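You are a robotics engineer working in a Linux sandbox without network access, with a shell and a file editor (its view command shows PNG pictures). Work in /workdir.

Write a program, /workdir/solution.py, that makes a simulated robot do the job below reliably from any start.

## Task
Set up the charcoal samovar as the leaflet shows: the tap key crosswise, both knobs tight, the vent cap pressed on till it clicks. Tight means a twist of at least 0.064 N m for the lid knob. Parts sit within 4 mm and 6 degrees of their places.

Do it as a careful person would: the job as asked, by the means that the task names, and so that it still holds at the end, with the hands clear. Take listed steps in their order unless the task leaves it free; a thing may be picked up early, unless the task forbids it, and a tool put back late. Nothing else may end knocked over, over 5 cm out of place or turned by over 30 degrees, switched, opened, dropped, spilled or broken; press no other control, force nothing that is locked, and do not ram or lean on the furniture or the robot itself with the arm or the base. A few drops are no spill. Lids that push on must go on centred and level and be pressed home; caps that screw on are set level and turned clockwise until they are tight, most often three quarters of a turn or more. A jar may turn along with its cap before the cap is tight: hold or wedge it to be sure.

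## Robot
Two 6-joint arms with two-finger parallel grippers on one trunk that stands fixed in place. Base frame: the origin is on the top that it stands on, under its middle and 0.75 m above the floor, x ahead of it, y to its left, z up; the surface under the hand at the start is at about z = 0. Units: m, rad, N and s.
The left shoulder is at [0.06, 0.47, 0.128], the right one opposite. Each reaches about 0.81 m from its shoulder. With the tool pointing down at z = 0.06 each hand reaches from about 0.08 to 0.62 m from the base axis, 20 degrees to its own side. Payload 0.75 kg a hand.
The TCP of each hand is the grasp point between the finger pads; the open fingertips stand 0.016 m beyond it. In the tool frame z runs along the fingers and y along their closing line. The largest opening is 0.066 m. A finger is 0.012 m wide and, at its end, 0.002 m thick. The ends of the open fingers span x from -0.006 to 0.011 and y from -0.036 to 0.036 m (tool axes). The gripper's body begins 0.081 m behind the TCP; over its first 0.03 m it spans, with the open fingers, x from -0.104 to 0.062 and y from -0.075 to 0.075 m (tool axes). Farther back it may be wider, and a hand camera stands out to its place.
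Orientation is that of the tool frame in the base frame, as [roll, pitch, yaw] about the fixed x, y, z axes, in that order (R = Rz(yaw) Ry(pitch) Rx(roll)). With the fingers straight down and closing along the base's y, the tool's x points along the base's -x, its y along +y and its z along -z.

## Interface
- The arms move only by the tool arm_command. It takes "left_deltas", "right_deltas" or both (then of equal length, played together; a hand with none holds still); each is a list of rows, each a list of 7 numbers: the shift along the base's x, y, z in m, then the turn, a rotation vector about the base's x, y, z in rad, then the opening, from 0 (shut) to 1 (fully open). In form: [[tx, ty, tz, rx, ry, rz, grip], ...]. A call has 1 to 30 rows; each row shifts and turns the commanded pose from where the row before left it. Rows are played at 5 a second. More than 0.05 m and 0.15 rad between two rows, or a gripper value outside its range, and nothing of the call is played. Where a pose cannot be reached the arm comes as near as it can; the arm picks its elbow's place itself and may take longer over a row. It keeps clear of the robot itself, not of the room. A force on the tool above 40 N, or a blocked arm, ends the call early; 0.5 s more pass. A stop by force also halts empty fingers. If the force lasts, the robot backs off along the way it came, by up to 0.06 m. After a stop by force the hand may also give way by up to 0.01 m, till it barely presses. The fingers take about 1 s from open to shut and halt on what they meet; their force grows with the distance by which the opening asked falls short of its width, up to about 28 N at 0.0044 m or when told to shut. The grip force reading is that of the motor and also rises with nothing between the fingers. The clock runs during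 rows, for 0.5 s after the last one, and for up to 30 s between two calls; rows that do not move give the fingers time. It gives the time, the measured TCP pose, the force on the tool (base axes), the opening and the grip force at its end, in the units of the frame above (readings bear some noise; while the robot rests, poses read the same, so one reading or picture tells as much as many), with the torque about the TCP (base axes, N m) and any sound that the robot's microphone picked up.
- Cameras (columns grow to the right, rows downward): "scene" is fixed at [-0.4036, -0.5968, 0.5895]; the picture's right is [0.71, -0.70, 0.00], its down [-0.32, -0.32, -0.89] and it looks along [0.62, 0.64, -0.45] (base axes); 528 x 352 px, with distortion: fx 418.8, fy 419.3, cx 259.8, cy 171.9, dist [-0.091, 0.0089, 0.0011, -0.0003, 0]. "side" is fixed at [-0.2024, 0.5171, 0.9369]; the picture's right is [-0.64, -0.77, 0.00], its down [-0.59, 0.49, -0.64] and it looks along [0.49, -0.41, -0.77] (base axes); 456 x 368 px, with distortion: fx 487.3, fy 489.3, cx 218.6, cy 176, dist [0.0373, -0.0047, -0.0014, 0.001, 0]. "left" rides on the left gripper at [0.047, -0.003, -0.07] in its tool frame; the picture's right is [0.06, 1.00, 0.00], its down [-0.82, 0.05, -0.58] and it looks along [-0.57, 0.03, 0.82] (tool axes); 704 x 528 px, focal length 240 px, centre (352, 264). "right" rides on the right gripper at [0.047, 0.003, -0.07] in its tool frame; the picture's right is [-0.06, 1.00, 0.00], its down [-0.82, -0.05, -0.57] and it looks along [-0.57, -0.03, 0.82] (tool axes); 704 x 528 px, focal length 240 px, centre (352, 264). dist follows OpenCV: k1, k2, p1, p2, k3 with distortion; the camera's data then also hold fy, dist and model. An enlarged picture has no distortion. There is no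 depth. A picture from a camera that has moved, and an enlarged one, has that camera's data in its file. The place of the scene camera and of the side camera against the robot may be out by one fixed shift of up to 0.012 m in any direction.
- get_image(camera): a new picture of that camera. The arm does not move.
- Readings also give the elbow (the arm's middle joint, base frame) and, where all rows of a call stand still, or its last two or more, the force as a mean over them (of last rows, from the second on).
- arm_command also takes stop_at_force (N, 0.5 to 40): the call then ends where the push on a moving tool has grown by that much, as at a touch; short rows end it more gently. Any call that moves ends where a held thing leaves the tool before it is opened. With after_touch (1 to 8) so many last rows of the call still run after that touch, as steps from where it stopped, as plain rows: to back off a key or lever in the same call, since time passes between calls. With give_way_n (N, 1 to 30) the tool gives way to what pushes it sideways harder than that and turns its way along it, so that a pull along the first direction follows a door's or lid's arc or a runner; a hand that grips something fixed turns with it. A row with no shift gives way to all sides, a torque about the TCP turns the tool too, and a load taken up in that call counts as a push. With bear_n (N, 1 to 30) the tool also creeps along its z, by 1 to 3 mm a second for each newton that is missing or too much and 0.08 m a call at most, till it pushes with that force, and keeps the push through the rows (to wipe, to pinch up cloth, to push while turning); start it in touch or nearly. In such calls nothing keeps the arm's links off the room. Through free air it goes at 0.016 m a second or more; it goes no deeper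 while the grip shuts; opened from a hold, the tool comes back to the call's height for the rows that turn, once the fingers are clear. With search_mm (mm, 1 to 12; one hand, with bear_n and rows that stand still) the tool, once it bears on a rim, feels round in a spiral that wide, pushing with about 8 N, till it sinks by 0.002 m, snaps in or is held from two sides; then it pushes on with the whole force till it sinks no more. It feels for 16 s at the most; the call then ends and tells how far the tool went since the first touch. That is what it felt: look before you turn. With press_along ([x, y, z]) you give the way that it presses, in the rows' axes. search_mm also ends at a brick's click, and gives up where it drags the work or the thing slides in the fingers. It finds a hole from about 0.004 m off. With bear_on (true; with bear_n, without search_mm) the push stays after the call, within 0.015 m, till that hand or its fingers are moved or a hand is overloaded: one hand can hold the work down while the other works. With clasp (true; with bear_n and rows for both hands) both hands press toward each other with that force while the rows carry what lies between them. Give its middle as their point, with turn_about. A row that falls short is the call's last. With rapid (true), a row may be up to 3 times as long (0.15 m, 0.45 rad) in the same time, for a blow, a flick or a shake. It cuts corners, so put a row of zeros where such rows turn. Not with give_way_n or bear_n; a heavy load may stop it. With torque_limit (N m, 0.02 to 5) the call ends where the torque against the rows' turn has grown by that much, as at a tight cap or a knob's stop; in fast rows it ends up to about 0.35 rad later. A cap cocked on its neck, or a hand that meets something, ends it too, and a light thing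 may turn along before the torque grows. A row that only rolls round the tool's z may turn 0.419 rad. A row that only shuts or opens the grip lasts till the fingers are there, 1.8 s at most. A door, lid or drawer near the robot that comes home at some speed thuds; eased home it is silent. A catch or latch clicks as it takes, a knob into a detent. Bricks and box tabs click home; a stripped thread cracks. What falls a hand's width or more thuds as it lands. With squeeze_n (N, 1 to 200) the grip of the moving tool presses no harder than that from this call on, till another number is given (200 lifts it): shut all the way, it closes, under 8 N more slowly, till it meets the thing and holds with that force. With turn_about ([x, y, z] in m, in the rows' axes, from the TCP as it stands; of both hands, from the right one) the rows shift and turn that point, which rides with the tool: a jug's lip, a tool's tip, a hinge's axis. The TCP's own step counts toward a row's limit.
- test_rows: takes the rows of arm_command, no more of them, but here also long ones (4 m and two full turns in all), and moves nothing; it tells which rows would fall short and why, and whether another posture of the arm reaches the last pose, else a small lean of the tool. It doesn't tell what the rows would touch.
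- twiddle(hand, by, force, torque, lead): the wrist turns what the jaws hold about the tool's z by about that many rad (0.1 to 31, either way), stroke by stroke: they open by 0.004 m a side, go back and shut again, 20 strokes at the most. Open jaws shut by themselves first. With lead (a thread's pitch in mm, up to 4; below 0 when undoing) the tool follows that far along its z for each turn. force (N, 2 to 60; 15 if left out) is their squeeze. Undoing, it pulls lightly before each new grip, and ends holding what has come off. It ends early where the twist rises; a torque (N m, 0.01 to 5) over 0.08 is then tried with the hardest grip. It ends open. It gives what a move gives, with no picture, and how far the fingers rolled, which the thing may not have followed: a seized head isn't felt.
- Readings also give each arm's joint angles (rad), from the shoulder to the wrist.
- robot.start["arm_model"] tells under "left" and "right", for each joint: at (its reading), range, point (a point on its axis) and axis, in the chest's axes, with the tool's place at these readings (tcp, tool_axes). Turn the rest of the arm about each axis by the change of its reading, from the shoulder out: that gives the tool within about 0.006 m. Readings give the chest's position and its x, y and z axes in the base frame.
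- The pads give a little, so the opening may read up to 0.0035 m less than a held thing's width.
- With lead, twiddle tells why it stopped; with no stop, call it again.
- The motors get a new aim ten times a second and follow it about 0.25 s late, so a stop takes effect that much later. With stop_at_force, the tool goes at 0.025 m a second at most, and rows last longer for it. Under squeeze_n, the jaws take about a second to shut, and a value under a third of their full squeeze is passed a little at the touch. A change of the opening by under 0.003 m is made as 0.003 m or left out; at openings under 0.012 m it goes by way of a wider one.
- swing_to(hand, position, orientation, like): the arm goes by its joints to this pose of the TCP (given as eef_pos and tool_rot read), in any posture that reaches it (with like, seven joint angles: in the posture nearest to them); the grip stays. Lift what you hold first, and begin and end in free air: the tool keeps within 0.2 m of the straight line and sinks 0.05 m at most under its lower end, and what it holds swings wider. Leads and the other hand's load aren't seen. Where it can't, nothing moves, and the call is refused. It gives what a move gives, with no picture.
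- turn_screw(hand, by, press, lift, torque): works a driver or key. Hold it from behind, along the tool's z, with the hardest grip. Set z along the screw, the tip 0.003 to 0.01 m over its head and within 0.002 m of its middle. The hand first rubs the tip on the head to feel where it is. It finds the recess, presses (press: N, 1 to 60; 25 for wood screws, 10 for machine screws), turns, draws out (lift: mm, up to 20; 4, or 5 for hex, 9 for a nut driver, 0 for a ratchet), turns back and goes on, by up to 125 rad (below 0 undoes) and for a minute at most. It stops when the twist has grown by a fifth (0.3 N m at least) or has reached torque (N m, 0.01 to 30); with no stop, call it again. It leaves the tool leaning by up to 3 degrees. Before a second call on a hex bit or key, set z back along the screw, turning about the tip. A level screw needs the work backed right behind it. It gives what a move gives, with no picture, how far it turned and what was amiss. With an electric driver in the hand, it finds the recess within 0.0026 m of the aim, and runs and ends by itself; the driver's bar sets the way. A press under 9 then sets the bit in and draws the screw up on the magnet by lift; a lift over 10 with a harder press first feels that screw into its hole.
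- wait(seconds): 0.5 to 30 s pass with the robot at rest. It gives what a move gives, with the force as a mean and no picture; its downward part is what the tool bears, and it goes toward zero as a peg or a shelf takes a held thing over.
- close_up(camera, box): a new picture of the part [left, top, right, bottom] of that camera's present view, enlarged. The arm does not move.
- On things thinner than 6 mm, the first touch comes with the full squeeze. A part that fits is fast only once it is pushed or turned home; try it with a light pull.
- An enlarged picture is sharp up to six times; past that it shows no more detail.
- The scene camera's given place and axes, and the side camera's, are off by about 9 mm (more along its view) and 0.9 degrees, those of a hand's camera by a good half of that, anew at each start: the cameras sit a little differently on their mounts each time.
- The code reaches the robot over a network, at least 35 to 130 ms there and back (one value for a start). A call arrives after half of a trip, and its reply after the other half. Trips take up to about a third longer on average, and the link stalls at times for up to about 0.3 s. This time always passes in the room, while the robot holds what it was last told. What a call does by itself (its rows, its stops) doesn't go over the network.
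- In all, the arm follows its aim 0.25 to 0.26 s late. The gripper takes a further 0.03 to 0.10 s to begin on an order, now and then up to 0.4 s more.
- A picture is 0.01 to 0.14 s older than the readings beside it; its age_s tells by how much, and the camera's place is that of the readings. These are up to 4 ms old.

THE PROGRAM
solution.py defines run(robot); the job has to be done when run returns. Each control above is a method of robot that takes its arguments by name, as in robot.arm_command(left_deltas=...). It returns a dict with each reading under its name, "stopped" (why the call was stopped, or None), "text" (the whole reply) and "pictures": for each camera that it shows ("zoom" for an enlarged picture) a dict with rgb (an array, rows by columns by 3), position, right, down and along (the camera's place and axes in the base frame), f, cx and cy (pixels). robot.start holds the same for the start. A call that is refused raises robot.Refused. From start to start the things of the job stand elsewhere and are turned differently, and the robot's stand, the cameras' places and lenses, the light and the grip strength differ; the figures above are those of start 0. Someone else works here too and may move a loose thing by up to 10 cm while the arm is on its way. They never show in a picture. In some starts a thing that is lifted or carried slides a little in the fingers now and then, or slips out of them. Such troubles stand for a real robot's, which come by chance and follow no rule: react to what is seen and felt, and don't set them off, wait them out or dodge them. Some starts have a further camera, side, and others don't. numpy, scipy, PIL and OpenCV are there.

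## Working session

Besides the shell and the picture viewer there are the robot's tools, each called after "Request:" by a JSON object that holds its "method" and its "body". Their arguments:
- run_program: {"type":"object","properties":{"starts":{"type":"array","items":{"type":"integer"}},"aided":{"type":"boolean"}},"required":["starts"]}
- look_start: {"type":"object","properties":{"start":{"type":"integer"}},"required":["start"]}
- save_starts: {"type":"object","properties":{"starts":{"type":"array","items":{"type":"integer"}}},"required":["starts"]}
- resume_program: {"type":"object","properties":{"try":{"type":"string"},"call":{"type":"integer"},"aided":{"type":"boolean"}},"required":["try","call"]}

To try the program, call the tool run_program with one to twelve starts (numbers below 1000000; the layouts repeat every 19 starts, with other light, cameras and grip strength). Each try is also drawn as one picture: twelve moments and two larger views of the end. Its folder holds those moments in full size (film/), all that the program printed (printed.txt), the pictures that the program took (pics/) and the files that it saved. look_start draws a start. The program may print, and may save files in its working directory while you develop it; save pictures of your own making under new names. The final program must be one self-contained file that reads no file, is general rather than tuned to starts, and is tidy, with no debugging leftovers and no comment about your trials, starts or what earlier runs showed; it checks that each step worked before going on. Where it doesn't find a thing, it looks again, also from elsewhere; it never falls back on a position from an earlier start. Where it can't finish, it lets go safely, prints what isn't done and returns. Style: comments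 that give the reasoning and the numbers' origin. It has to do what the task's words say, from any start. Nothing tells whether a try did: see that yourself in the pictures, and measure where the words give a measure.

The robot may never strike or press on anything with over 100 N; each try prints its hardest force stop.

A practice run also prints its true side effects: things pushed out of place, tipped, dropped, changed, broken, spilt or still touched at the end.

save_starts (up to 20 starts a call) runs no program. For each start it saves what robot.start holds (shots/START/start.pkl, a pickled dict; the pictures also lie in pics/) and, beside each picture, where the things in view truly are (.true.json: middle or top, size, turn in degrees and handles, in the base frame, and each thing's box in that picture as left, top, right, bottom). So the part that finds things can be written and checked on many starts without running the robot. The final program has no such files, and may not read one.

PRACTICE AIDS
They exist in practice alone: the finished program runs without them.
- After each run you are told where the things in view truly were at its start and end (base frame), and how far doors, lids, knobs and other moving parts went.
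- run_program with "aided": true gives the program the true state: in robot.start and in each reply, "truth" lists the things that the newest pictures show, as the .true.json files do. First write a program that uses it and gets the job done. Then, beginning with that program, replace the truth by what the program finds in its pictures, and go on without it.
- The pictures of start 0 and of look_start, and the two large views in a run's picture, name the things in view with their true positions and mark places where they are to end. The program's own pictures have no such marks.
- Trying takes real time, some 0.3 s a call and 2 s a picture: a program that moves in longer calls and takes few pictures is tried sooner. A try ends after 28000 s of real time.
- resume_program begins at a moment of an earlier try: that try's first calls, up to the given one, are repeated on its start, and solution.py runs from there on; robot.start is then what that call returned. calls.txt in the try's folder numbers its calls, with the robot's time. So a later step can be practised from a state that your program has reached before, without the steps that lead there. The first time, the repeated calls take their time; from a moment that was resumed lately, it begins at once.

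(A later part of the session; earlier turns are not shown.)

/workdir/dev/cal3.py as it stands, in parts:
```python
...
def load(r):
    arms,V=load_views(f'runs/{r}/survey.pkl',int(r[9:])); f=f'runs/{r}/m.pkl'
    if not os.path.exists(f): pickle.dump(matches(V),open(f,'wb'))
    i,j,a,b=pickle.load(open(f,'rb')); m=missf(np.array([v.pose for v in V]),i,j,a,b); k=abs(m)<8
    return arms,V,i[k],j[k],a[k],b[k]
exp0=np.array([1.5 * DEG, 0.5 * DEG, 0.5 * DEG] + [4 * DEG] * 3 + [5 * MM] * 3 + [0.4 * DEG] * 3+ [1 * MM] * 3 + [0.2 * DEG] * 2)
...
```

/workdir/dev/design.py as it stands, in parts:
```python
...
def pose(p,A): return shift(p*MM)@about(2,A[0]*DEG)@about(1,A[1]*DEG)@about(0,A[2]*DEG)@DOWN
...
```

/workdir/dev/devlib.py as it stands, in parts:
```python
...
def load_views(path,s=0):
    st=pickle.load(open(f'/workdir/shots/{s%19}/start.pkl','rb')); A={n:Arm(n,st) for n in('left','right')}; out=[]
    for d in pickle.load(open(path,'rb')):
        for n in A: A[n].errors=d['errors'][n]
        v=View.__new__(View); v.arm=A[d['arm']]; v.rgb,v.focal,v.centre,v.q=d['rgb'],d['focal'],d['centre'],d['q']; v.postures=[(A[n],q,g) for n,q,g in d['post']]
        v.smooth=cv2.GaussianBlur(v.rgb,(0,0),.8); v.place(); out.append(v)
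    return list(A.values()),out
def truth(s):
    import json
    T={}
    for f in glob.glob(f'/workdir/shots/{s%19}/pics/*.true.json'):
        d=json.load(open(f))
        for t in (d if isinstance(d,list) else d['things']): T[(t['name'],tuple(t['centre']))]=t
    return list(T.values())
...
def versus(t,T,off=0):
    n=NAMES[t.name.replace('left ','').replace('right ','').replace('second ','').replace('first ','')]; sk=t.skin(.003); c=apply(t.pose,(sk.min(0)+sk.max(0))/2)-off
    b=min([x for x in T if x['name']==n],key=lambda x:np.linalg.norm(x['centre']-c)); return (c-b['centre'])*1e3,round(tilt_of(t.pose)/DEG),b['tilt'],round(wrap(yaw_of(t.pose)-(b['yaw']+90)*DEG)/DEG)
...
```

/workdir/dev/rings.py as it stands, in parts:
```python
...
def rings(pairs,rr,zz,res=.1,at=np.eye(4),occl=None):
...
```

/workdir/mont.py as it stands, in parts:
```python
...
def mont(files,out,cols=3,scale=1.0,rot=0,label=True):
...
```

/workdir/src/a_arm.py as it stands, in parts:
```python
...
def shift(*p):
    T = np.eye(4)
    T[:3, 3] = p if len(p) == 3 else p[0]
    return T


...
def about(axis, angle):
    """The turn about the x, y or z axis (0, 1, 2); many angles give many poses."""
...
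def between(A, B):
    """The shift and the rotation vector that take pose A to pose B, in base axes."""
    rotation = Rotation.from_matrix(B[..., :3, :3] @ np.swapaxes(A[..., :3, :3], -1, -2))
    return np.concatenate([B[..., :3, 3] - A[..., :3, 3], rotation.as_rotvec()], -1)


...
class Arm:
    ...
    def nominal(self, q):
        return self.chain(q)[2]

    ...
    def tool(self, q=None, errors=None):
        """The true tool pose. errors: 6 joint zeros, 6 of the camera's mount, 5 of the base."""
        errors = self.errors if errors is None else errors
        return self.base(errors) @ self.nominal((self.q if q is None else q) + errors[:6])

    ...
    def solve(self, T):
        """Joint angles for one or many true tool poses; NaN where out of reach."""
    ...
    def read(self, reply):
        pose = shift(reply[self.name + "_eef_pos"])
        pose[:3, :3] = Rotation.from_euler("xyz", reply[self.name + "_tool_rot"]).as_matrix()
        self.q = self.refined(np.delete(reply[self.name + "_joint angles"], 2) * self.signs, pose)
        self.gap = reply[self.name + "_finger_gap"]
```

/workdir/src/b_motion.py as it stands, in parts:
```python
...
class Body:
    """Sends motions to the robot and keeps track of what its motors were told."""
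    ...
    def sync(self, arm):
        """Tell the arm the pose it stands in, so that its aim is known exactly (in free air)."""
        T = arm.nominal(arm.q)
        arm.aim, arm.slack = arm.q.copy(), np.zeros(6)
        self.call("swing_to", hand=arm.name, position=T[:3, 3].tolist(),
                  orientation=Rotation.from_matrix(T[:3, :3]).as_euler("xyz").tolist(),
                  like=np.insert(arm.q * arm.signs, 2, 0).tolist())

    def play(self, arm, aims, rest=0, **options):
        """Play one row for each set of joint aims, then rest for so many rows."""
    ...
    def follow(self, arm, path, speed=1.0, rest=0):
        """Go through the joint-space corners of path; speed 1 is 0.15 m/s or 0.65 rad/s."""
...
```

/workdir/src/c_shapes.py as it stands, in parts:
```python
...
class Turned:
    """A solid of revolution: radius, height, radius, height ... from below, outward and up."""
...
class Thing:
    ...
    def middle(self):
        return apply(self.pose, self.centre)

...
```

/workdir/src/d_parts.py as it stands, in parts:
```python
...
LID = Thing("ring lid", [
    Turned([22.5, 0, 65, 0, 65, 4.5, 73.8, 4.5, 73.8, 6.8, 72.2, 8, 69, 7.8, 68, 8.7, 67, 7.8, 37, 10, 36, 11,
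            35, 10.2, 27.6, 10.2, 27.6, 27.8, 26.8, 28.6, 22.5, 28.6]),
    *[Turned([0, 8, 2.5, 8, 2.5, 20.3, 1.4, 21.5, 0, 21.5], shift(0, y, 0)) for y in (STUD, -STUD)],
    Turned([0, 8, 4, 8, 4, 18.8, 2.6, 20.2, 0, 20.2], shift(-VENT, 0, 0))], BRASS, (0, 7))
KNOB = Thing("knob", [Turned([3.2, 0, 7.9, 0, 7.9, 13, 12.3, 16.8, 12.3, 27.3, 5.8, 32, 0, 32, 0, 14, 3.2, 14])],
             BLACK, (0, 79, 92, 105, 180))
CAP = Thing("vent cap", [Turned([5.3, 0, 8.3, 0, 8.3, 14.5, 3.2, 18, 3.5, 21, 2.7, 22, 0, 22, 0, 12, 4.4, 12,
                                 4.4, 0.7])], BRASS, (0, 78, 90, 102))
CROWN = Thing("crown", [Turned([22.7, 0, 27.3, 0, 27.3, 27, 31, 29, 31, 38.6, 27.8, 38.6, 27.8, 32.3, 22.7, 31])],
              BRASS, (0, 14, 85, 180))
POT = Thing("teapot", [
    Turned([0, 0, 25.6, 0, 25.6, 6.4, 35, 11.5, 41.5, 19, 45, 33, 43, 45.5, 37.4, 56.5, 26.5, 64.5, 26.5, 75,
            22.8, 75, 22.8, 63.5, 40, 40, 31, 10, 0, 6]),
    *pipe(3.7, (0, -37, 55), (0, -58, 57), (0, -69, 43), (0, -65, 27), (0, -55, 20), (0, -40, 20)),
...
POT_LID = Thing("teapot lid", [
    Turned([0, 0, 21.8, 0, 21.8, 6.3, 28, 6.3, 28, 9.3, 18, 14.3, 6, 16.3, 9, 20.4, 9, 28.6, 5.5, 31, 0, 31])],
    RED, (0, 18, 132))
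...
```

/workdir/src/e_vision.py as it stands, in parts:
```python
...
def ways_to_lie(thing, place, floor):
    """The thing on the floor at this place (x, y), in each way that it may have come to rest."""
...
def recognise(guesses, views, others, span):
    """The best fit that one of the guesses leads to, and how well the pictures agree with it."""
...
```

View /workdir/v/a.png

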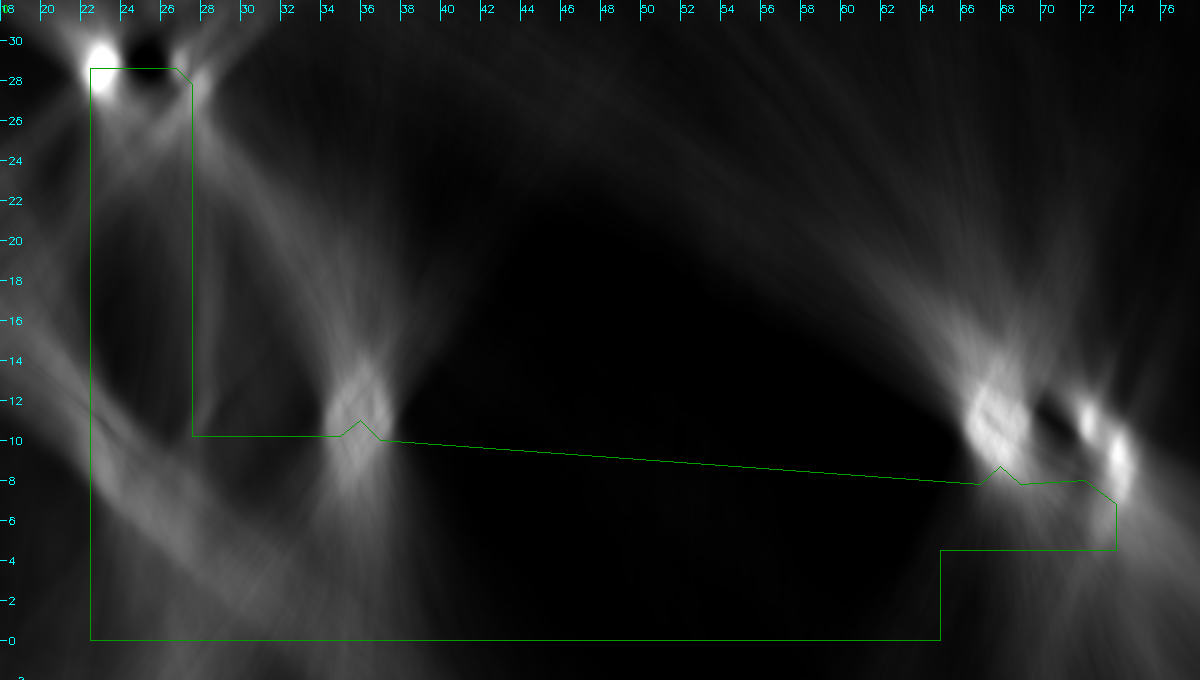

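```bash
cd /workdir && python3 - <<'E'
p='src/d_parts.py'; s=open(p).read()
a=s.index('    Turned([22.5, 0, 65'); b=s.index('    *[Turned([0, 8, 2.5')
s=s[:a]+'''    Turned([23, 8, 62, 8, 62, 0, 65, 0, 65, 8, 73.9, 8, 73.9, 9.4, 72.3, 11, 69, 11, 68, 11.7, 67, 11, 37, 11,
            36, 11.7, 35, 11, 27.9, 11, 27.9, 27.8, 27, 28.7, 23, 28.7]),
'''+s[b:]
s=s.replace("[0, 8, 2.5, 8, 2.5, 20.3, 1.4, 21.5, 0, 21.5]","[0, 11, 2.5, 11, 2.5, 20.4, 1.4, 21.6, 0, 21.6]").replace("[0, 8, 4, 8, 4, 18.8, 2.6, 20.2, 0, 20.2]","[0, 11, 4, 11, 4, 18.9, 2.6, 20.3, 0, 20.3]")
open(p,'w').write(s)
E
cat > /tmp/c.py <<'E'
import sys; sys.path.insert(0,'/workdir/dev')
from rings import *
P={}
for s in (0,3,12,1,13):
    d=f'runs/013_start{s}/'; T=truth(s)
    R={n:PARTS[n].at(p) for n,p in pickle.load(open(d+'rough.pkl','rb')).items() if n in PARTS}; off=versus(R['samovar'],T)[0]*MM; floor=R['board'].pose[2,3]-.008
    for n in 'lid crown pot potlid key knob1 knob2 cap'.split():
        A,vs=load_views(d+n+'.pkl',s); sp=.012+.2*R[n].radius
        f,a=recognise(ways_to_lie(R[n],R[n].middle[:2],floor+.005),vs,[],(sp,sp,.007))
        if a>.45: P.setdefault(n.strip('12'),[]).append((s,n,f.pose))
        if n=='lid': print(versus(f,T,off),a)
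pickle.dump(P,open('/tmp/P.pkl','wb'))
E
python3 /tmp/c.py; cat > /tmp/d.py <<'E'
import sys; sys.path.insert(0,'/workdir/dev')
from rings import *
P=pickle.load(open('/tmp/P.pkl','rb')); ims=[]
for n,rr,zz,res in(('crown',(18,36),(-2,42),.13),('pot',(18,48),(-2,80),.24),('potlid',(0,32),(-2,34),.13),('knob',(0,15),(-2,34),.11),('cap',(0,11),(-2,24),.08)):
    pairs=[(PARTS[k].at(p),v) for s,k,p in P[n] for v in load_views(f'runs/013_start{s}/{k}.pkl',s)[1]]
    im,f=rings(pairs,rr,zz,res); cv2.polylines(im,[f(pairs[0][0].solids[0].outline*1e3)],True,(0,130,0)); ims.append(np.pad(im,[(0,700-len(im)),(0,6),(0,0)]))
mont([np.hstack(ims)],'v/a.png',1)
E
python3 /tmp/d.py
```

```text
(array([ 0.94, -0.88, -0.  ]), 0, 0, 0) 0.7223299673942564
(array([-2.33,  0.7 , -0.17]), 0, 0, 0) 0.6867991371278186
(array([ 0.67, -0.52,  0.87]), 0, 0, 0) 0.7589642317529864
(array([-3.85,  0.24,  0.37]), 0, 0, 0) 0.747407327469779
(array([-4.75,  0.55,  1.29]), 7, 7, 1) 0.6611786122475458
```

View /workdir/v/a.png

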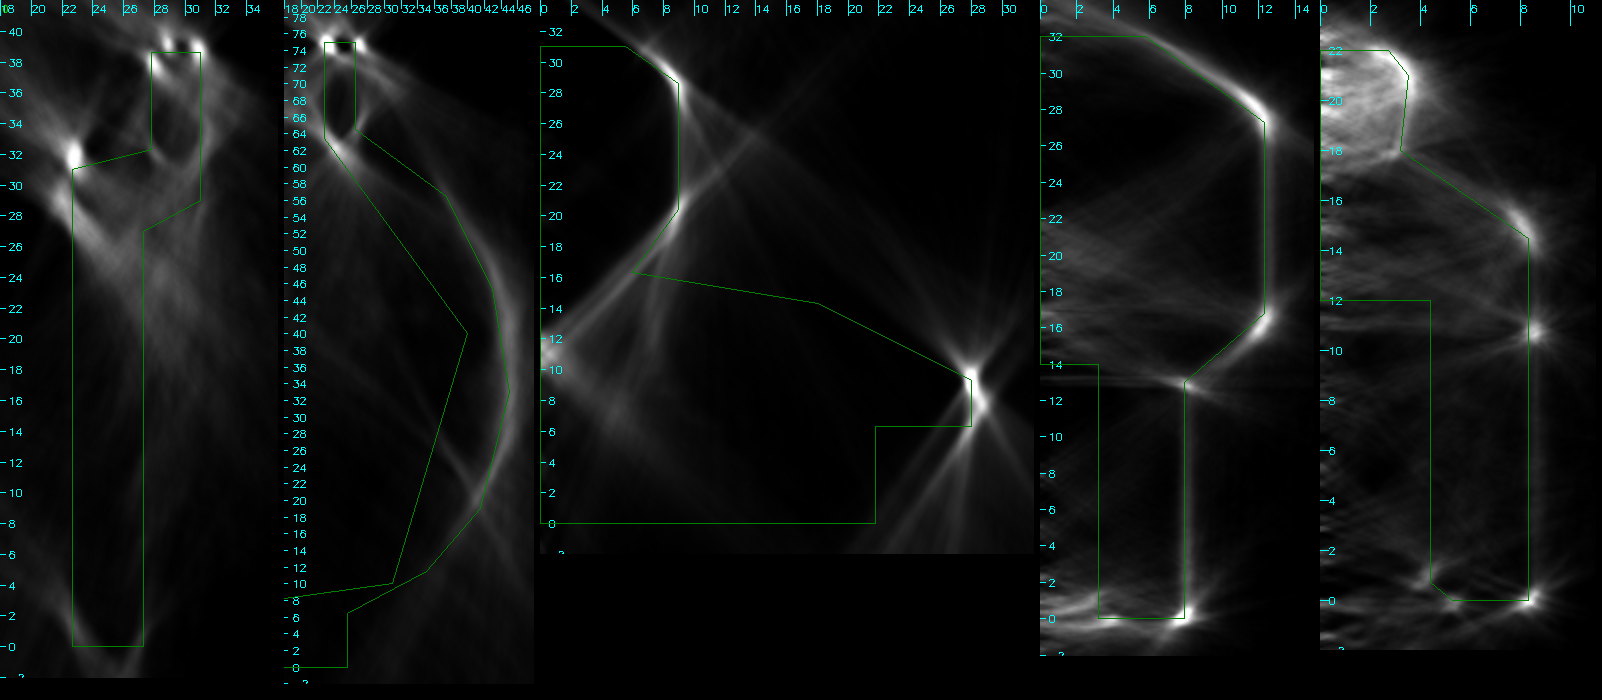

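```bash
cd /workdir && python3 - <<'E'
p='src/d_parts.py'; s=open(p).read()
s=s.replace("[3.2, 0, 7.9, 0, 7.9, 13, 12.3, 16.8, 12.3, 27.3, 5.8, 32, 0, 32, 0, 14, 3.2, 14]","[3.6, 0, 8, 0, 8, 12.9, 12.5, 16.6, 12.5, 27.4, 5.8, 32.1, 0, 32.1, 0, 14, 3.2, 14]")
s=s.replace("[5.3, 0, 8.3, 0, 8.3, 14.5, 3.2, 18,","[5.3, 0, 8.45, 0, 8.45, 14.7, 3.1, 18,")
s=s.replace("[22.7, 0, 27.3, 0, 27.3, 27, 31, 29, 31, 38.6, 27.8, 38.6, 27.8, 32.3, 22.7, 31]","[22.8, 0, 27.3, 0, 27.3, 27, 31, 29, 31, 38.9, 28.7, 38.9, 27.8, 38, 27.8, 32, 22.8, 32]")
s=s.replace("26.5, 64.5, 26.5, 75,\n            22.8, 75, 22.8, 63.5","26.9, 64.5, 26.9, 75,\n            23, 75, 23, 63.5").replace("21.8, 6.3, 28, 6.3, 28, 9.3,","21.8, 6.7, 28.2, 6.7, 28.2, 9.2,")
open(p,'w').write(s)
E
cat > solution.py <<'E'
import sys; sys.path.insert(0,'/workdir/dev')
from devlib import *
def run(robot):
    b=Body(robot); a=b.arms[0]; b.sync(a); log=[]
    q0=a.solve(shift(.30,.10,.32)@DOWN@about(2,-.5)); b.follow(a,[q0],rest=3)
    rng=np.random.default_rng(0)
    def do(tag,step,n,rest):
        q,aim=a.q.copy(),a.aim.copy(); b.play(a,np.linspace(a.aim,a.aim+step,n+1)[1:],rest=rest); log.append((tag,n,rest,step,aim-q,a.q-q))
    sg=np.array([1,1,-1,1,-1,1.])
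    for n,rest in((1,0),(1,3),(5,3)):
        for size in (1,3,8):
            sg=-sg; do('pre',sg*.05,6,3)
            for k in range(8): do(size,sg*size*1e-3,n,rest)
            do('wait',np.zeros(6),1,5)
    pickle.dump(log,open('log.pkl','wb'))
    np.set_printoptions(precision=1,linewidth=220)
    for k in range(0,len(log),10):
        L=log[k:k+10]; s=np.sign(L[0][3]); print('n,rest,size',L[1][1:3],L[1][0])
        for j in (0,1,2,4): print('   j',j,'lag %.1f'%(L[1][4][j]*s[j]*1e3),np.array([l[5][j]*s[j]*1e3 for l in L[1:]]))
E
```

```text
(no output)
```

Request:
{"method": "run_program", "body": {"starts": [0]}}

```text
start 0: the program ran to its end; ended at 144 s after 92 calls; force stops 0; side effects: none; picture: runs/014_start0/film.png
truly, at the start (base frame, m): tap key middle [0.225, 0.125, 0.039], turned -117.0 degrees; ring lid middle [0.335, 0.197, 0.023], turned -90.0 degrees; samovar crown middle [0.198, 0.25, 0.028], turned -17.0 degrees; small teapot middle [0.359, -0.255, 0.046], turned 51.0 degrees; small teapot lid middle [0.169, -0.298, 0.024], turned -36.0 degrees; lid knob middle [0.223, -0.223, 0.021], turned -19.0 degrees; lid knob middle [0.145, -0.211, 0.021], turned 110.0 degrees; steam vent cap middle [0.118, 0.107, 0.01], turned -134.0 degrees; charcoal samovar middle [0.269, -0.025, 0.125], turned -90.0 degrees; tea board middle [0.275, -0.025, 0.017], turned -90.0 degrees; charcoal samovar leaflet middle [0.539, 0.28, 0.133], turned -91.0 degrees
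truly, at the end (base frame, m): tap key middle [0.225, 0.125, 0.039], turned -117.0 degrees; ring lid middle [0.335, 0.197, 0.023], turned -90.0 degrees; samovar crown middle [0.198, 0.25, 0.028], turned -17.0 degrees; small teapot middle [0.359, -0.255, 0.046], turned 51.0 degrees; small teapot lid middle [0.169, -0.298, 0.024], turned -36.0 degrees; lid knob middle [0.223, -0.223, 0.021], turned -19.0 degrees; lid knob middle [0.145, -0.211, 0.021], turned 110.0 degrees; steam vent cap middle [0.118, 0.107, 0.01], turned -134.0 degrees; charcoal samovar middle [0.269, -0.025, 0.125], turned -90.0 degrees; tea board middle [0.275, -0.025, 0.017], turned -90.0 degrees; charcoal samovar leaflet middle [0.539, 0.28, 0.133], turned -91.0 degrees
n,rest,size (1, 0) 1
   j 0 lag 2.1 [ 0.1  0.1  2.6  0.3  1.7  2.9  2.   0.4 -0.2]
   j 1 lag 37.3 [1.  1.  1.4 0.7 3.3 0.3 0.3 0.4 1. ]
   j 2 lag -3.8 [ 1.5  2.1  2.8  0.6  5.6 -6.9  0.1  1.2  1.4]
   j 4 lag 3.8 [-0.5  0.1  0.2 -0.  -0.3  9.1  0.1 -0.4  1.3]
n,rest,size (1, 0) 3
   j 0 lag 4.1 [4.3 2.1 3.9 2.4 3.9 3.6 2.6 4.  0.1]
   j 1 lag -7.1 [8.9 0.7 8.9 0.2 0.8 2.6 5.2 2.8 0.6]
   j 2 lag 9.1 [15.5  0.8 11.1  0.5  0.6 -0.2  8.7  0.3  1.2]
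   j 4 lag 5.9 [ 0.1  0.3  0.9  9.3  2.2  1.   0.4  2.6 -0.1]
n,rest,size (1, 0) 8
   j 0 lag 1.7 [ 7.   8.3  3.5 13.1  5.   6.3  7.5 13.   0.2]
   j 1 lag 41.4 [ 7.   3.5  2.9  7.4 10.  14.3  2.4  8.3  1.2]
   j 2 lag -0.6 [ 2.   3.2  0.1  3.2  9.1 19.5  1.8  2.2  1.1]
   j 4 lag 3.2 [ 9.5 13.5 13.4  2.3  9.4  5.1  8.5 10.7  5.1]
n,rest,size (1, 3) 1
   j 0 lag 3.6 [ 2.7  0.8  2.1 -0.   0.3  0.2  2.3  0.   0.1]
   j 1 lag -10.8 [ 5.6  0.6  1.5  0.3  0.1  1.6  5.2  0.5 -0. ]
   j 2 lag -6.9 [ 6.3  0.4  1.9  0.3  0.3  0.4  6.7  0.6 -1.5]
   j 4 lag 14.0 [ 0.8  0.3 -0.5  0.2  0.6  0.4 -0.5  8.9  0.7]
n,rest,size (1, 3) 3
   j 0 lag 3.3 [ 7.1  0.3  2.   6.4  0.8  4.4 -0.7  3.   0.1]
   j 1 lag 34.5 [0.4 0.7 1.2 1.8 2.  3.8 0.6 5.6 1.4]
   j 2 lag -2.4 [-0.  -3.7 -0.2  0.8  3.   3.   2.1  5.6  1.5]
   j 4 lag 5.8 [ 8.3 11.   1.3  0.5  6.2  0.6  0.6  1.5  0.1]
n,rest,size (1, 3) 8
   j 0 lag 0.0 [8.  6.  8.5 7.3 9.8 7.3 6.5 5.8 0.7]
   j 1 lag -18.7 [11.8  6.6  1.8  6.5 11.1  4.1  5.9 14.3  0.5]
   j 2 lag -14.0 [17.1  5.5  0.6  1.2 15.4  4.   2.5 19.6 -0.1]
   j 4 lag 18.5 [ 3.5  5.9 22.7  3.2  8.8 10.4 13.3 -2.5 -0.3]
n,rest,size (5, 3) 1
   j 0 lag 3.5 [1.3 1.1 2.1 1.  0.7 0.2 0.8 2.6 0. ]
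   j 1 lag 51.8 [3.7 0.9 3.3 0.7 1.5 1.1 2.1 0.8 0.4]
   j 2 lag 24.4 [ 3.6  2.8 11.3 -0.1 -3.5  1.   7.8 -3.1 -1.6]
   j 4 lag -15.0 [-0.   0.1 -5.2 -0.8  2.  -0.1  1.5  2.6  0.2]
n,rest,size (5, 3) 3
   j 0 lag 2.5 [4.3 5.  1.9 5.  3.7 3.5 3.9 4.9 0.1]
   j 1 lag -27.1 [3.7 8.2 3.5 0.4 4.9 3.6 3.6 5.  0.2]
   j 2 lag -25.5 [ 6.8  9.2  2.1 -1.4  8.2  4.8  5.   5.8 -0.1]
   j 4 lag 18.4 [ 0.   1.5  5.4  2.9 -1.   1.4  0.4  0.4  0.3]
n,rest,size (5, 3) 8
   j 0 lag 8.1 [7.1 9.7 6.4 7.9 7.5 9.1 9.4 6.  0.3]
   j 1 lag 69.8 [15.6  8.4 19.7  4.4  1.  12.9 18.7  6.4  1.5]
   j 2 lag 50.1 [19.6  9.8 26.7 -1.2  1.1 15.5 26.5  8.3  2. ]
   j 4 lag -22.7 [ 4.8  4.1 -1.3 15.6 15.8  2.  -5.2  4.6 -0.5]
```

```bash
cd /workdir && cat > solution.py <<'E'
import sys; sys.path.insert(0,'/workdir/dev')
from devlib import *
def run(robot):
    b=Body(robot); a=b.arms[0]; b.sync(a); log=[]
    np.set_printoptions(precision=1,linewidth=220)
    q0=a.solve(shift(.18,.22,.20)@DOWN@about(2,-.5)); b.follow(a,[q0],rest=3); print(q0)
    def do(step,n,rest):
        q=a.q.copy(); b.play(a,np.linspace(a.aim,a.aim+step,n+1)[1:],rest=rest); return a.q-q
    for j in (0,1,2,4):
      for size in (1,3):
        e=np.eye(6)[j]*(1 if size==1 else -1); do(e*.06,6,4); lag=(a.aim-a.q)*1e3
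        M=np.array([do(e*size*1e-3,1,2) for k in range(14)])*1e3
        print('j',j,size,'lag',lag,'own',M@e,'others max',abs(M).max(0))
    for d in ([0,0,-1.],[1.,0,0]):
        d=np.array(d); T=a.nominal(a.aim); b.play(a,[a.solve(shift(d*k*.005)@T) for k in range(1,6)],rest=3); T0=a.tool(); out=[]
        for k in range(16):
            b.play(a,[a.solve(shift(d*.0005)@a.nominal(a.aim))],rest=2); out.append(between(T0,a.tool())*1e3)
        print(np.array(out).T)
E
```

```text
(no output)
```

Request:
{"method": "run_program", "body": {"starts": [0]}}

```text
start 0: the program ran to its end; ended at 197 s after 156 calls; force stops 0; side effects: none; picture: runs/015_start0/film.png
truly, at the start (base frame, m): tap key middle [0.225, 0.125, 0.039], turned -117.0 degrees; ring lid middle [0.335, 0.197, 0.023], turned -90.0 degrees; samovar crown middle [0.198, 0.25, 0.028], turned -17.0 degrees; small teapot middle [0.359, -0.255, 0.046], turned 51.0 degrees; small teapot lid middle [0.169, -0.298, 0.024], turned -36.0 degrees; lid knob middle [0.223, -0.223, 0.021], turned -19.0 degrees; lid knob middle [0.145, -0.211, 0.021], turned 110.0 degrees; steam vent cap middle [0.118, 0.107, 0.01], turned -134.0 degrees; charcoal samovar middle [0.269, -0.025, 0.125], turned -90.0 degrees; tea board middle [0.275, -0.025, 0.017], turned -90.0 degrees; charcoal samovar leaflet middle [0.539, 0.28, 0.133], turned -91.0 degrees
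truly, at the end (base frame, m): tap key middle [0.225, 0.125, 0.039], turned -117.0 degrees; ring lid middle [0.335, 0.197, 0.023], turned -90.0 degrees; samovar crown middle [0.198, 0.25, 0.028], turned -17.0 degrees; small teapot middle [0.359, -0.255, 0.046], turned 51.0 degrees; small teapot lid middle [0.169, -0.298, 0.024], turned -36.0 degrees; lid knob middle [0.223, -0.223, 0.021], turned -19.0 degrees; lid knob middle [0.145, -0.211, 0.021], turned 110.0 degrees; steam vent cap middle [0.118, 0.107, 0.01], turned -134.0 degrees; charcoal samovar middle [0.269, -0.025, 0.125], turned -90.0 degrees; tea board middle [0.275, -0.025, 0.017], turned -90.0 degrees; charcoal samovar leaflet middle [0.539, 0.28, 0.133], turned -91.0 degrees
[-1.1 -0.3  1.9  0.   1.5 -1.6]
j 0 1 lag [  6.6 -25.5   2.8  -1.6  -6.9   1.5] own [ 3.3  0.1  0.4  1.6  2.2  0.2 -0.   0.1  1.6  0.1  2.   0.9 -0.4  2.5] others max [3.3 1.4 4.5 1.  2.1 1.7]
j 0 3 lag [ -2.5 -18.7  -4.4  -0.8   1.6   3.3] own [ 6.7  1.   2.9  4.6  0.7  4.3 -0.   3.4  1.2  3.4  3.6  2.5  4.1  3.5] others max [6.7 0.8 1.  1.9 1.2 3.4]
j 1 1 lag [ 4.8  4.4 -3.9  0.8 -0.1  9.3] own [ 2.   0.8 -0.1  0.1  3.4 -0.4  0.2  2.7 -0.2  4.4  0.8  0.   0.1  1.5] others max [0.6 4.4 0.9 0.9 2.5 0.5]
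j 1 3 lag [  5.6 -27.4  -5.8  -2.    1.6  10.3] own [4.  5.7 0.2 4.5 6.  1.1 0.3 5.  8.2 0.2 0.5 1.  9.6 0.3] others max [0.8 9.6 1.1 3.4 1.9 0.8]
j 2 1 lag [  5.9 -16.5  -4.4  -2.5   2.1  10.7] own [0.2 1.2 4.3 1.1 0.2 0.3 1.  0.2 1.5 3.8 0.  0.8 0.4 0.2] others max [1.8 0.7 4.3 1.  1.2 1.9]
j 2 3 lag [  2.1 -12.1 -16.8   0.8   6.3   6.4] own [3.2 1.1 4.9 3.6 5.2 3.4 5.6 0.7 0.5 2.9 0.7 2.8 3.4 1.6] others max [2.2 0.6 5.6 0.3 3.2 2.1]
j 4 1 lag [  1.3 -10.  -12.1   1.1  10.4   3.8] own [ 1.9 -0.6  0.3  0.9 -0.1 -0.   5.7  0.3  0.1  0.3  1.3  0.1 -0.4  0.1] others max [1.5 0.8 0.8 1.9 5.7 1.1]
j 4 3 lag [  7.6  -7.8 -11.9  -3.2   0.1   9.4] own [ 5.   1.7  7.   2.   0.1  8.8  1.4  0.5  5.8  0.5  4.3 -0.1  6.7  0.2] others max [0.3 1.5 2.3 0.6 8.8 1.2]
[[-0.1  0.6  0.6  0.8  0.8  0.6  0.7  0.5  0.6  0.5  0.5  0.4  0.5  0.4  0.4  0.4]
 [ 0.1  0.7  0.8  0.9  0.9  1.4  1.   1.1  0.7  1.1  1.2  1.2  1.   1.2  1.1  0.6]
 [-1.  -1.7 -1.9 -2.1 -2.4 -3.7 -4.3 -4.6 -4.9 -5.6 -6.  -6.3 -7.1 -7.4 -7.6 -7.7]
 [-0.1  1.7  1.8  1.8  0.1  2.8  1.6  1.8 -0.1  1.   2.7  2.6  1.   1.   0.9 -1. ]
 [ 0.1  0.9  1.1  1.3  0.4  1.8  1.2  1.1  0.2  0.7  1.5  1.5  0.7  0.8  0.8 -0.1]
 [ 0.  -0.1 -0.1  1.7  1.7  1.7  1.7 -0.  -0.1 -0.1 -0.  -0.1 -0.1 -0.1 -0.1 -0.2]]
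[[ 0.6  1.3  1.6  1.6  2.   2.5  2.9  3.3  3.4  4.7  4.7  5.   5.5  5.8  6.9  7.5]
 [-1.2 -0.9 -1.2 -1.3 -1.4 -1.3 -1.3 -1.2 -1.4 -1.  -1.  -1.  -0.9 -0.9 -0.9 -1.2]
 [ 0.9  1.   1.3  1.5  1.7  1.8  2.   2.   2.   1.9  2.   2.1  2.   2.1  1.4  1.6]
 [-3.4 -3.5 -4.9 -5.1 -5.3 -5.4 -6.2 -6.3 -6.5 -6.3 -6.3 -6.5 -6.4 -6.5 -5.3 -5.6]
 [-1.8 -1.9 -2.7 -2.8 -2.7 -2.8 -3.2 -3.3 -3.4 -3.5 -3.6 -3.3 -3.3 -3.3 -2.7 -2.8]
 [-0.9 -0.9 -0.8 -0.8 -1.  -1.  -1.1 -1.  -1.  -1.8 -1.8 -1.9 -1.8 -1.9 -2.9 -2.9]]
```

```bash
cd /workdir && cat > /tmp/c.py <<'E'
import sys; sys.path.insert(0,'/workdir/dev')
import cal3; from cal3 import *
for r in sys.argv[1:]:
    D=load(r); e0=exp0.copy(); o=[]
    for sc in ((1,1),(1,.01),(.01,1),(.01,.01)):
        cal3.exp0=e0*np.r_[np.ones(12),[sc[0]]*3,[sc[1]]*2]; n,x=solve(D,'none',np.zeros(0)); o.append(round(n))
        if sc==(1,1): b=x[:,12:]*1e3
    cal3.exp0=e0; print(r,o,b.ravel(),x[:,:3].ravel()/DEG)
E
export OMP_NUM_THREADS=1; (python3 /tmp/c.py 013_start0 013_start13 012_start7 > /tmp/o1 2>&1 & python3 /tmp/c.py 013_start1 013_start3 013_start12 > /tmp/o2 2>&1; wait); cat /tmp/o1 /tmp/o2
```

```text
013_start0 [1715, 1710, 1702, 1698] [-0.  -0.6  0.1  0.6  0.4  0.   0.6 -0.1 -1.3 -0.4] [-0.7  0.1 -0.1 -0.1 -0.   0.1]
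013_start13 [1602, 1566, 1562, 1549] [ 0.  -1.3  0.1  2.4 -0.8 -0.   1.3 -0.1 -3.6  0.8] [-0.5  0.2 -0.3  1.4  0.3 -0.4]
012_start7 [1579, 1570, 1544, 1526] [ 0.1  0.9  0.2 -1.1 -0.5 -0.1 -0.9 -0.2 -1.   0.5] [ 1.6 -0.  -0.3  1.1  0.1 -0.1]
013_start1 [1190, 1184, 1189, 1180] [ 0.  -0.2 -0.2  2.  -0.4 -0.   0.2  0.2  0.   0.4] [ 0.1  0.2 -0.2  0.2  0.  -0.2]
013_start3 [2399, 2344, 2376, 2308] [ 0.  -0.7 -0.1  2.7  2.1 -0.   0.7  0.1 -2.1 -2.1] [-0.2 -0.  -0.   0.8  0.3 -0.3]
013_start12 [1285, 1284, 1284, 1281] [-0.1  0.2 -0.1  0.1  0.   0.1 -0.2  0.1  1.3 -0. ] [-1.4 -0.1 -0.  -1.   0.  -0.3]
```

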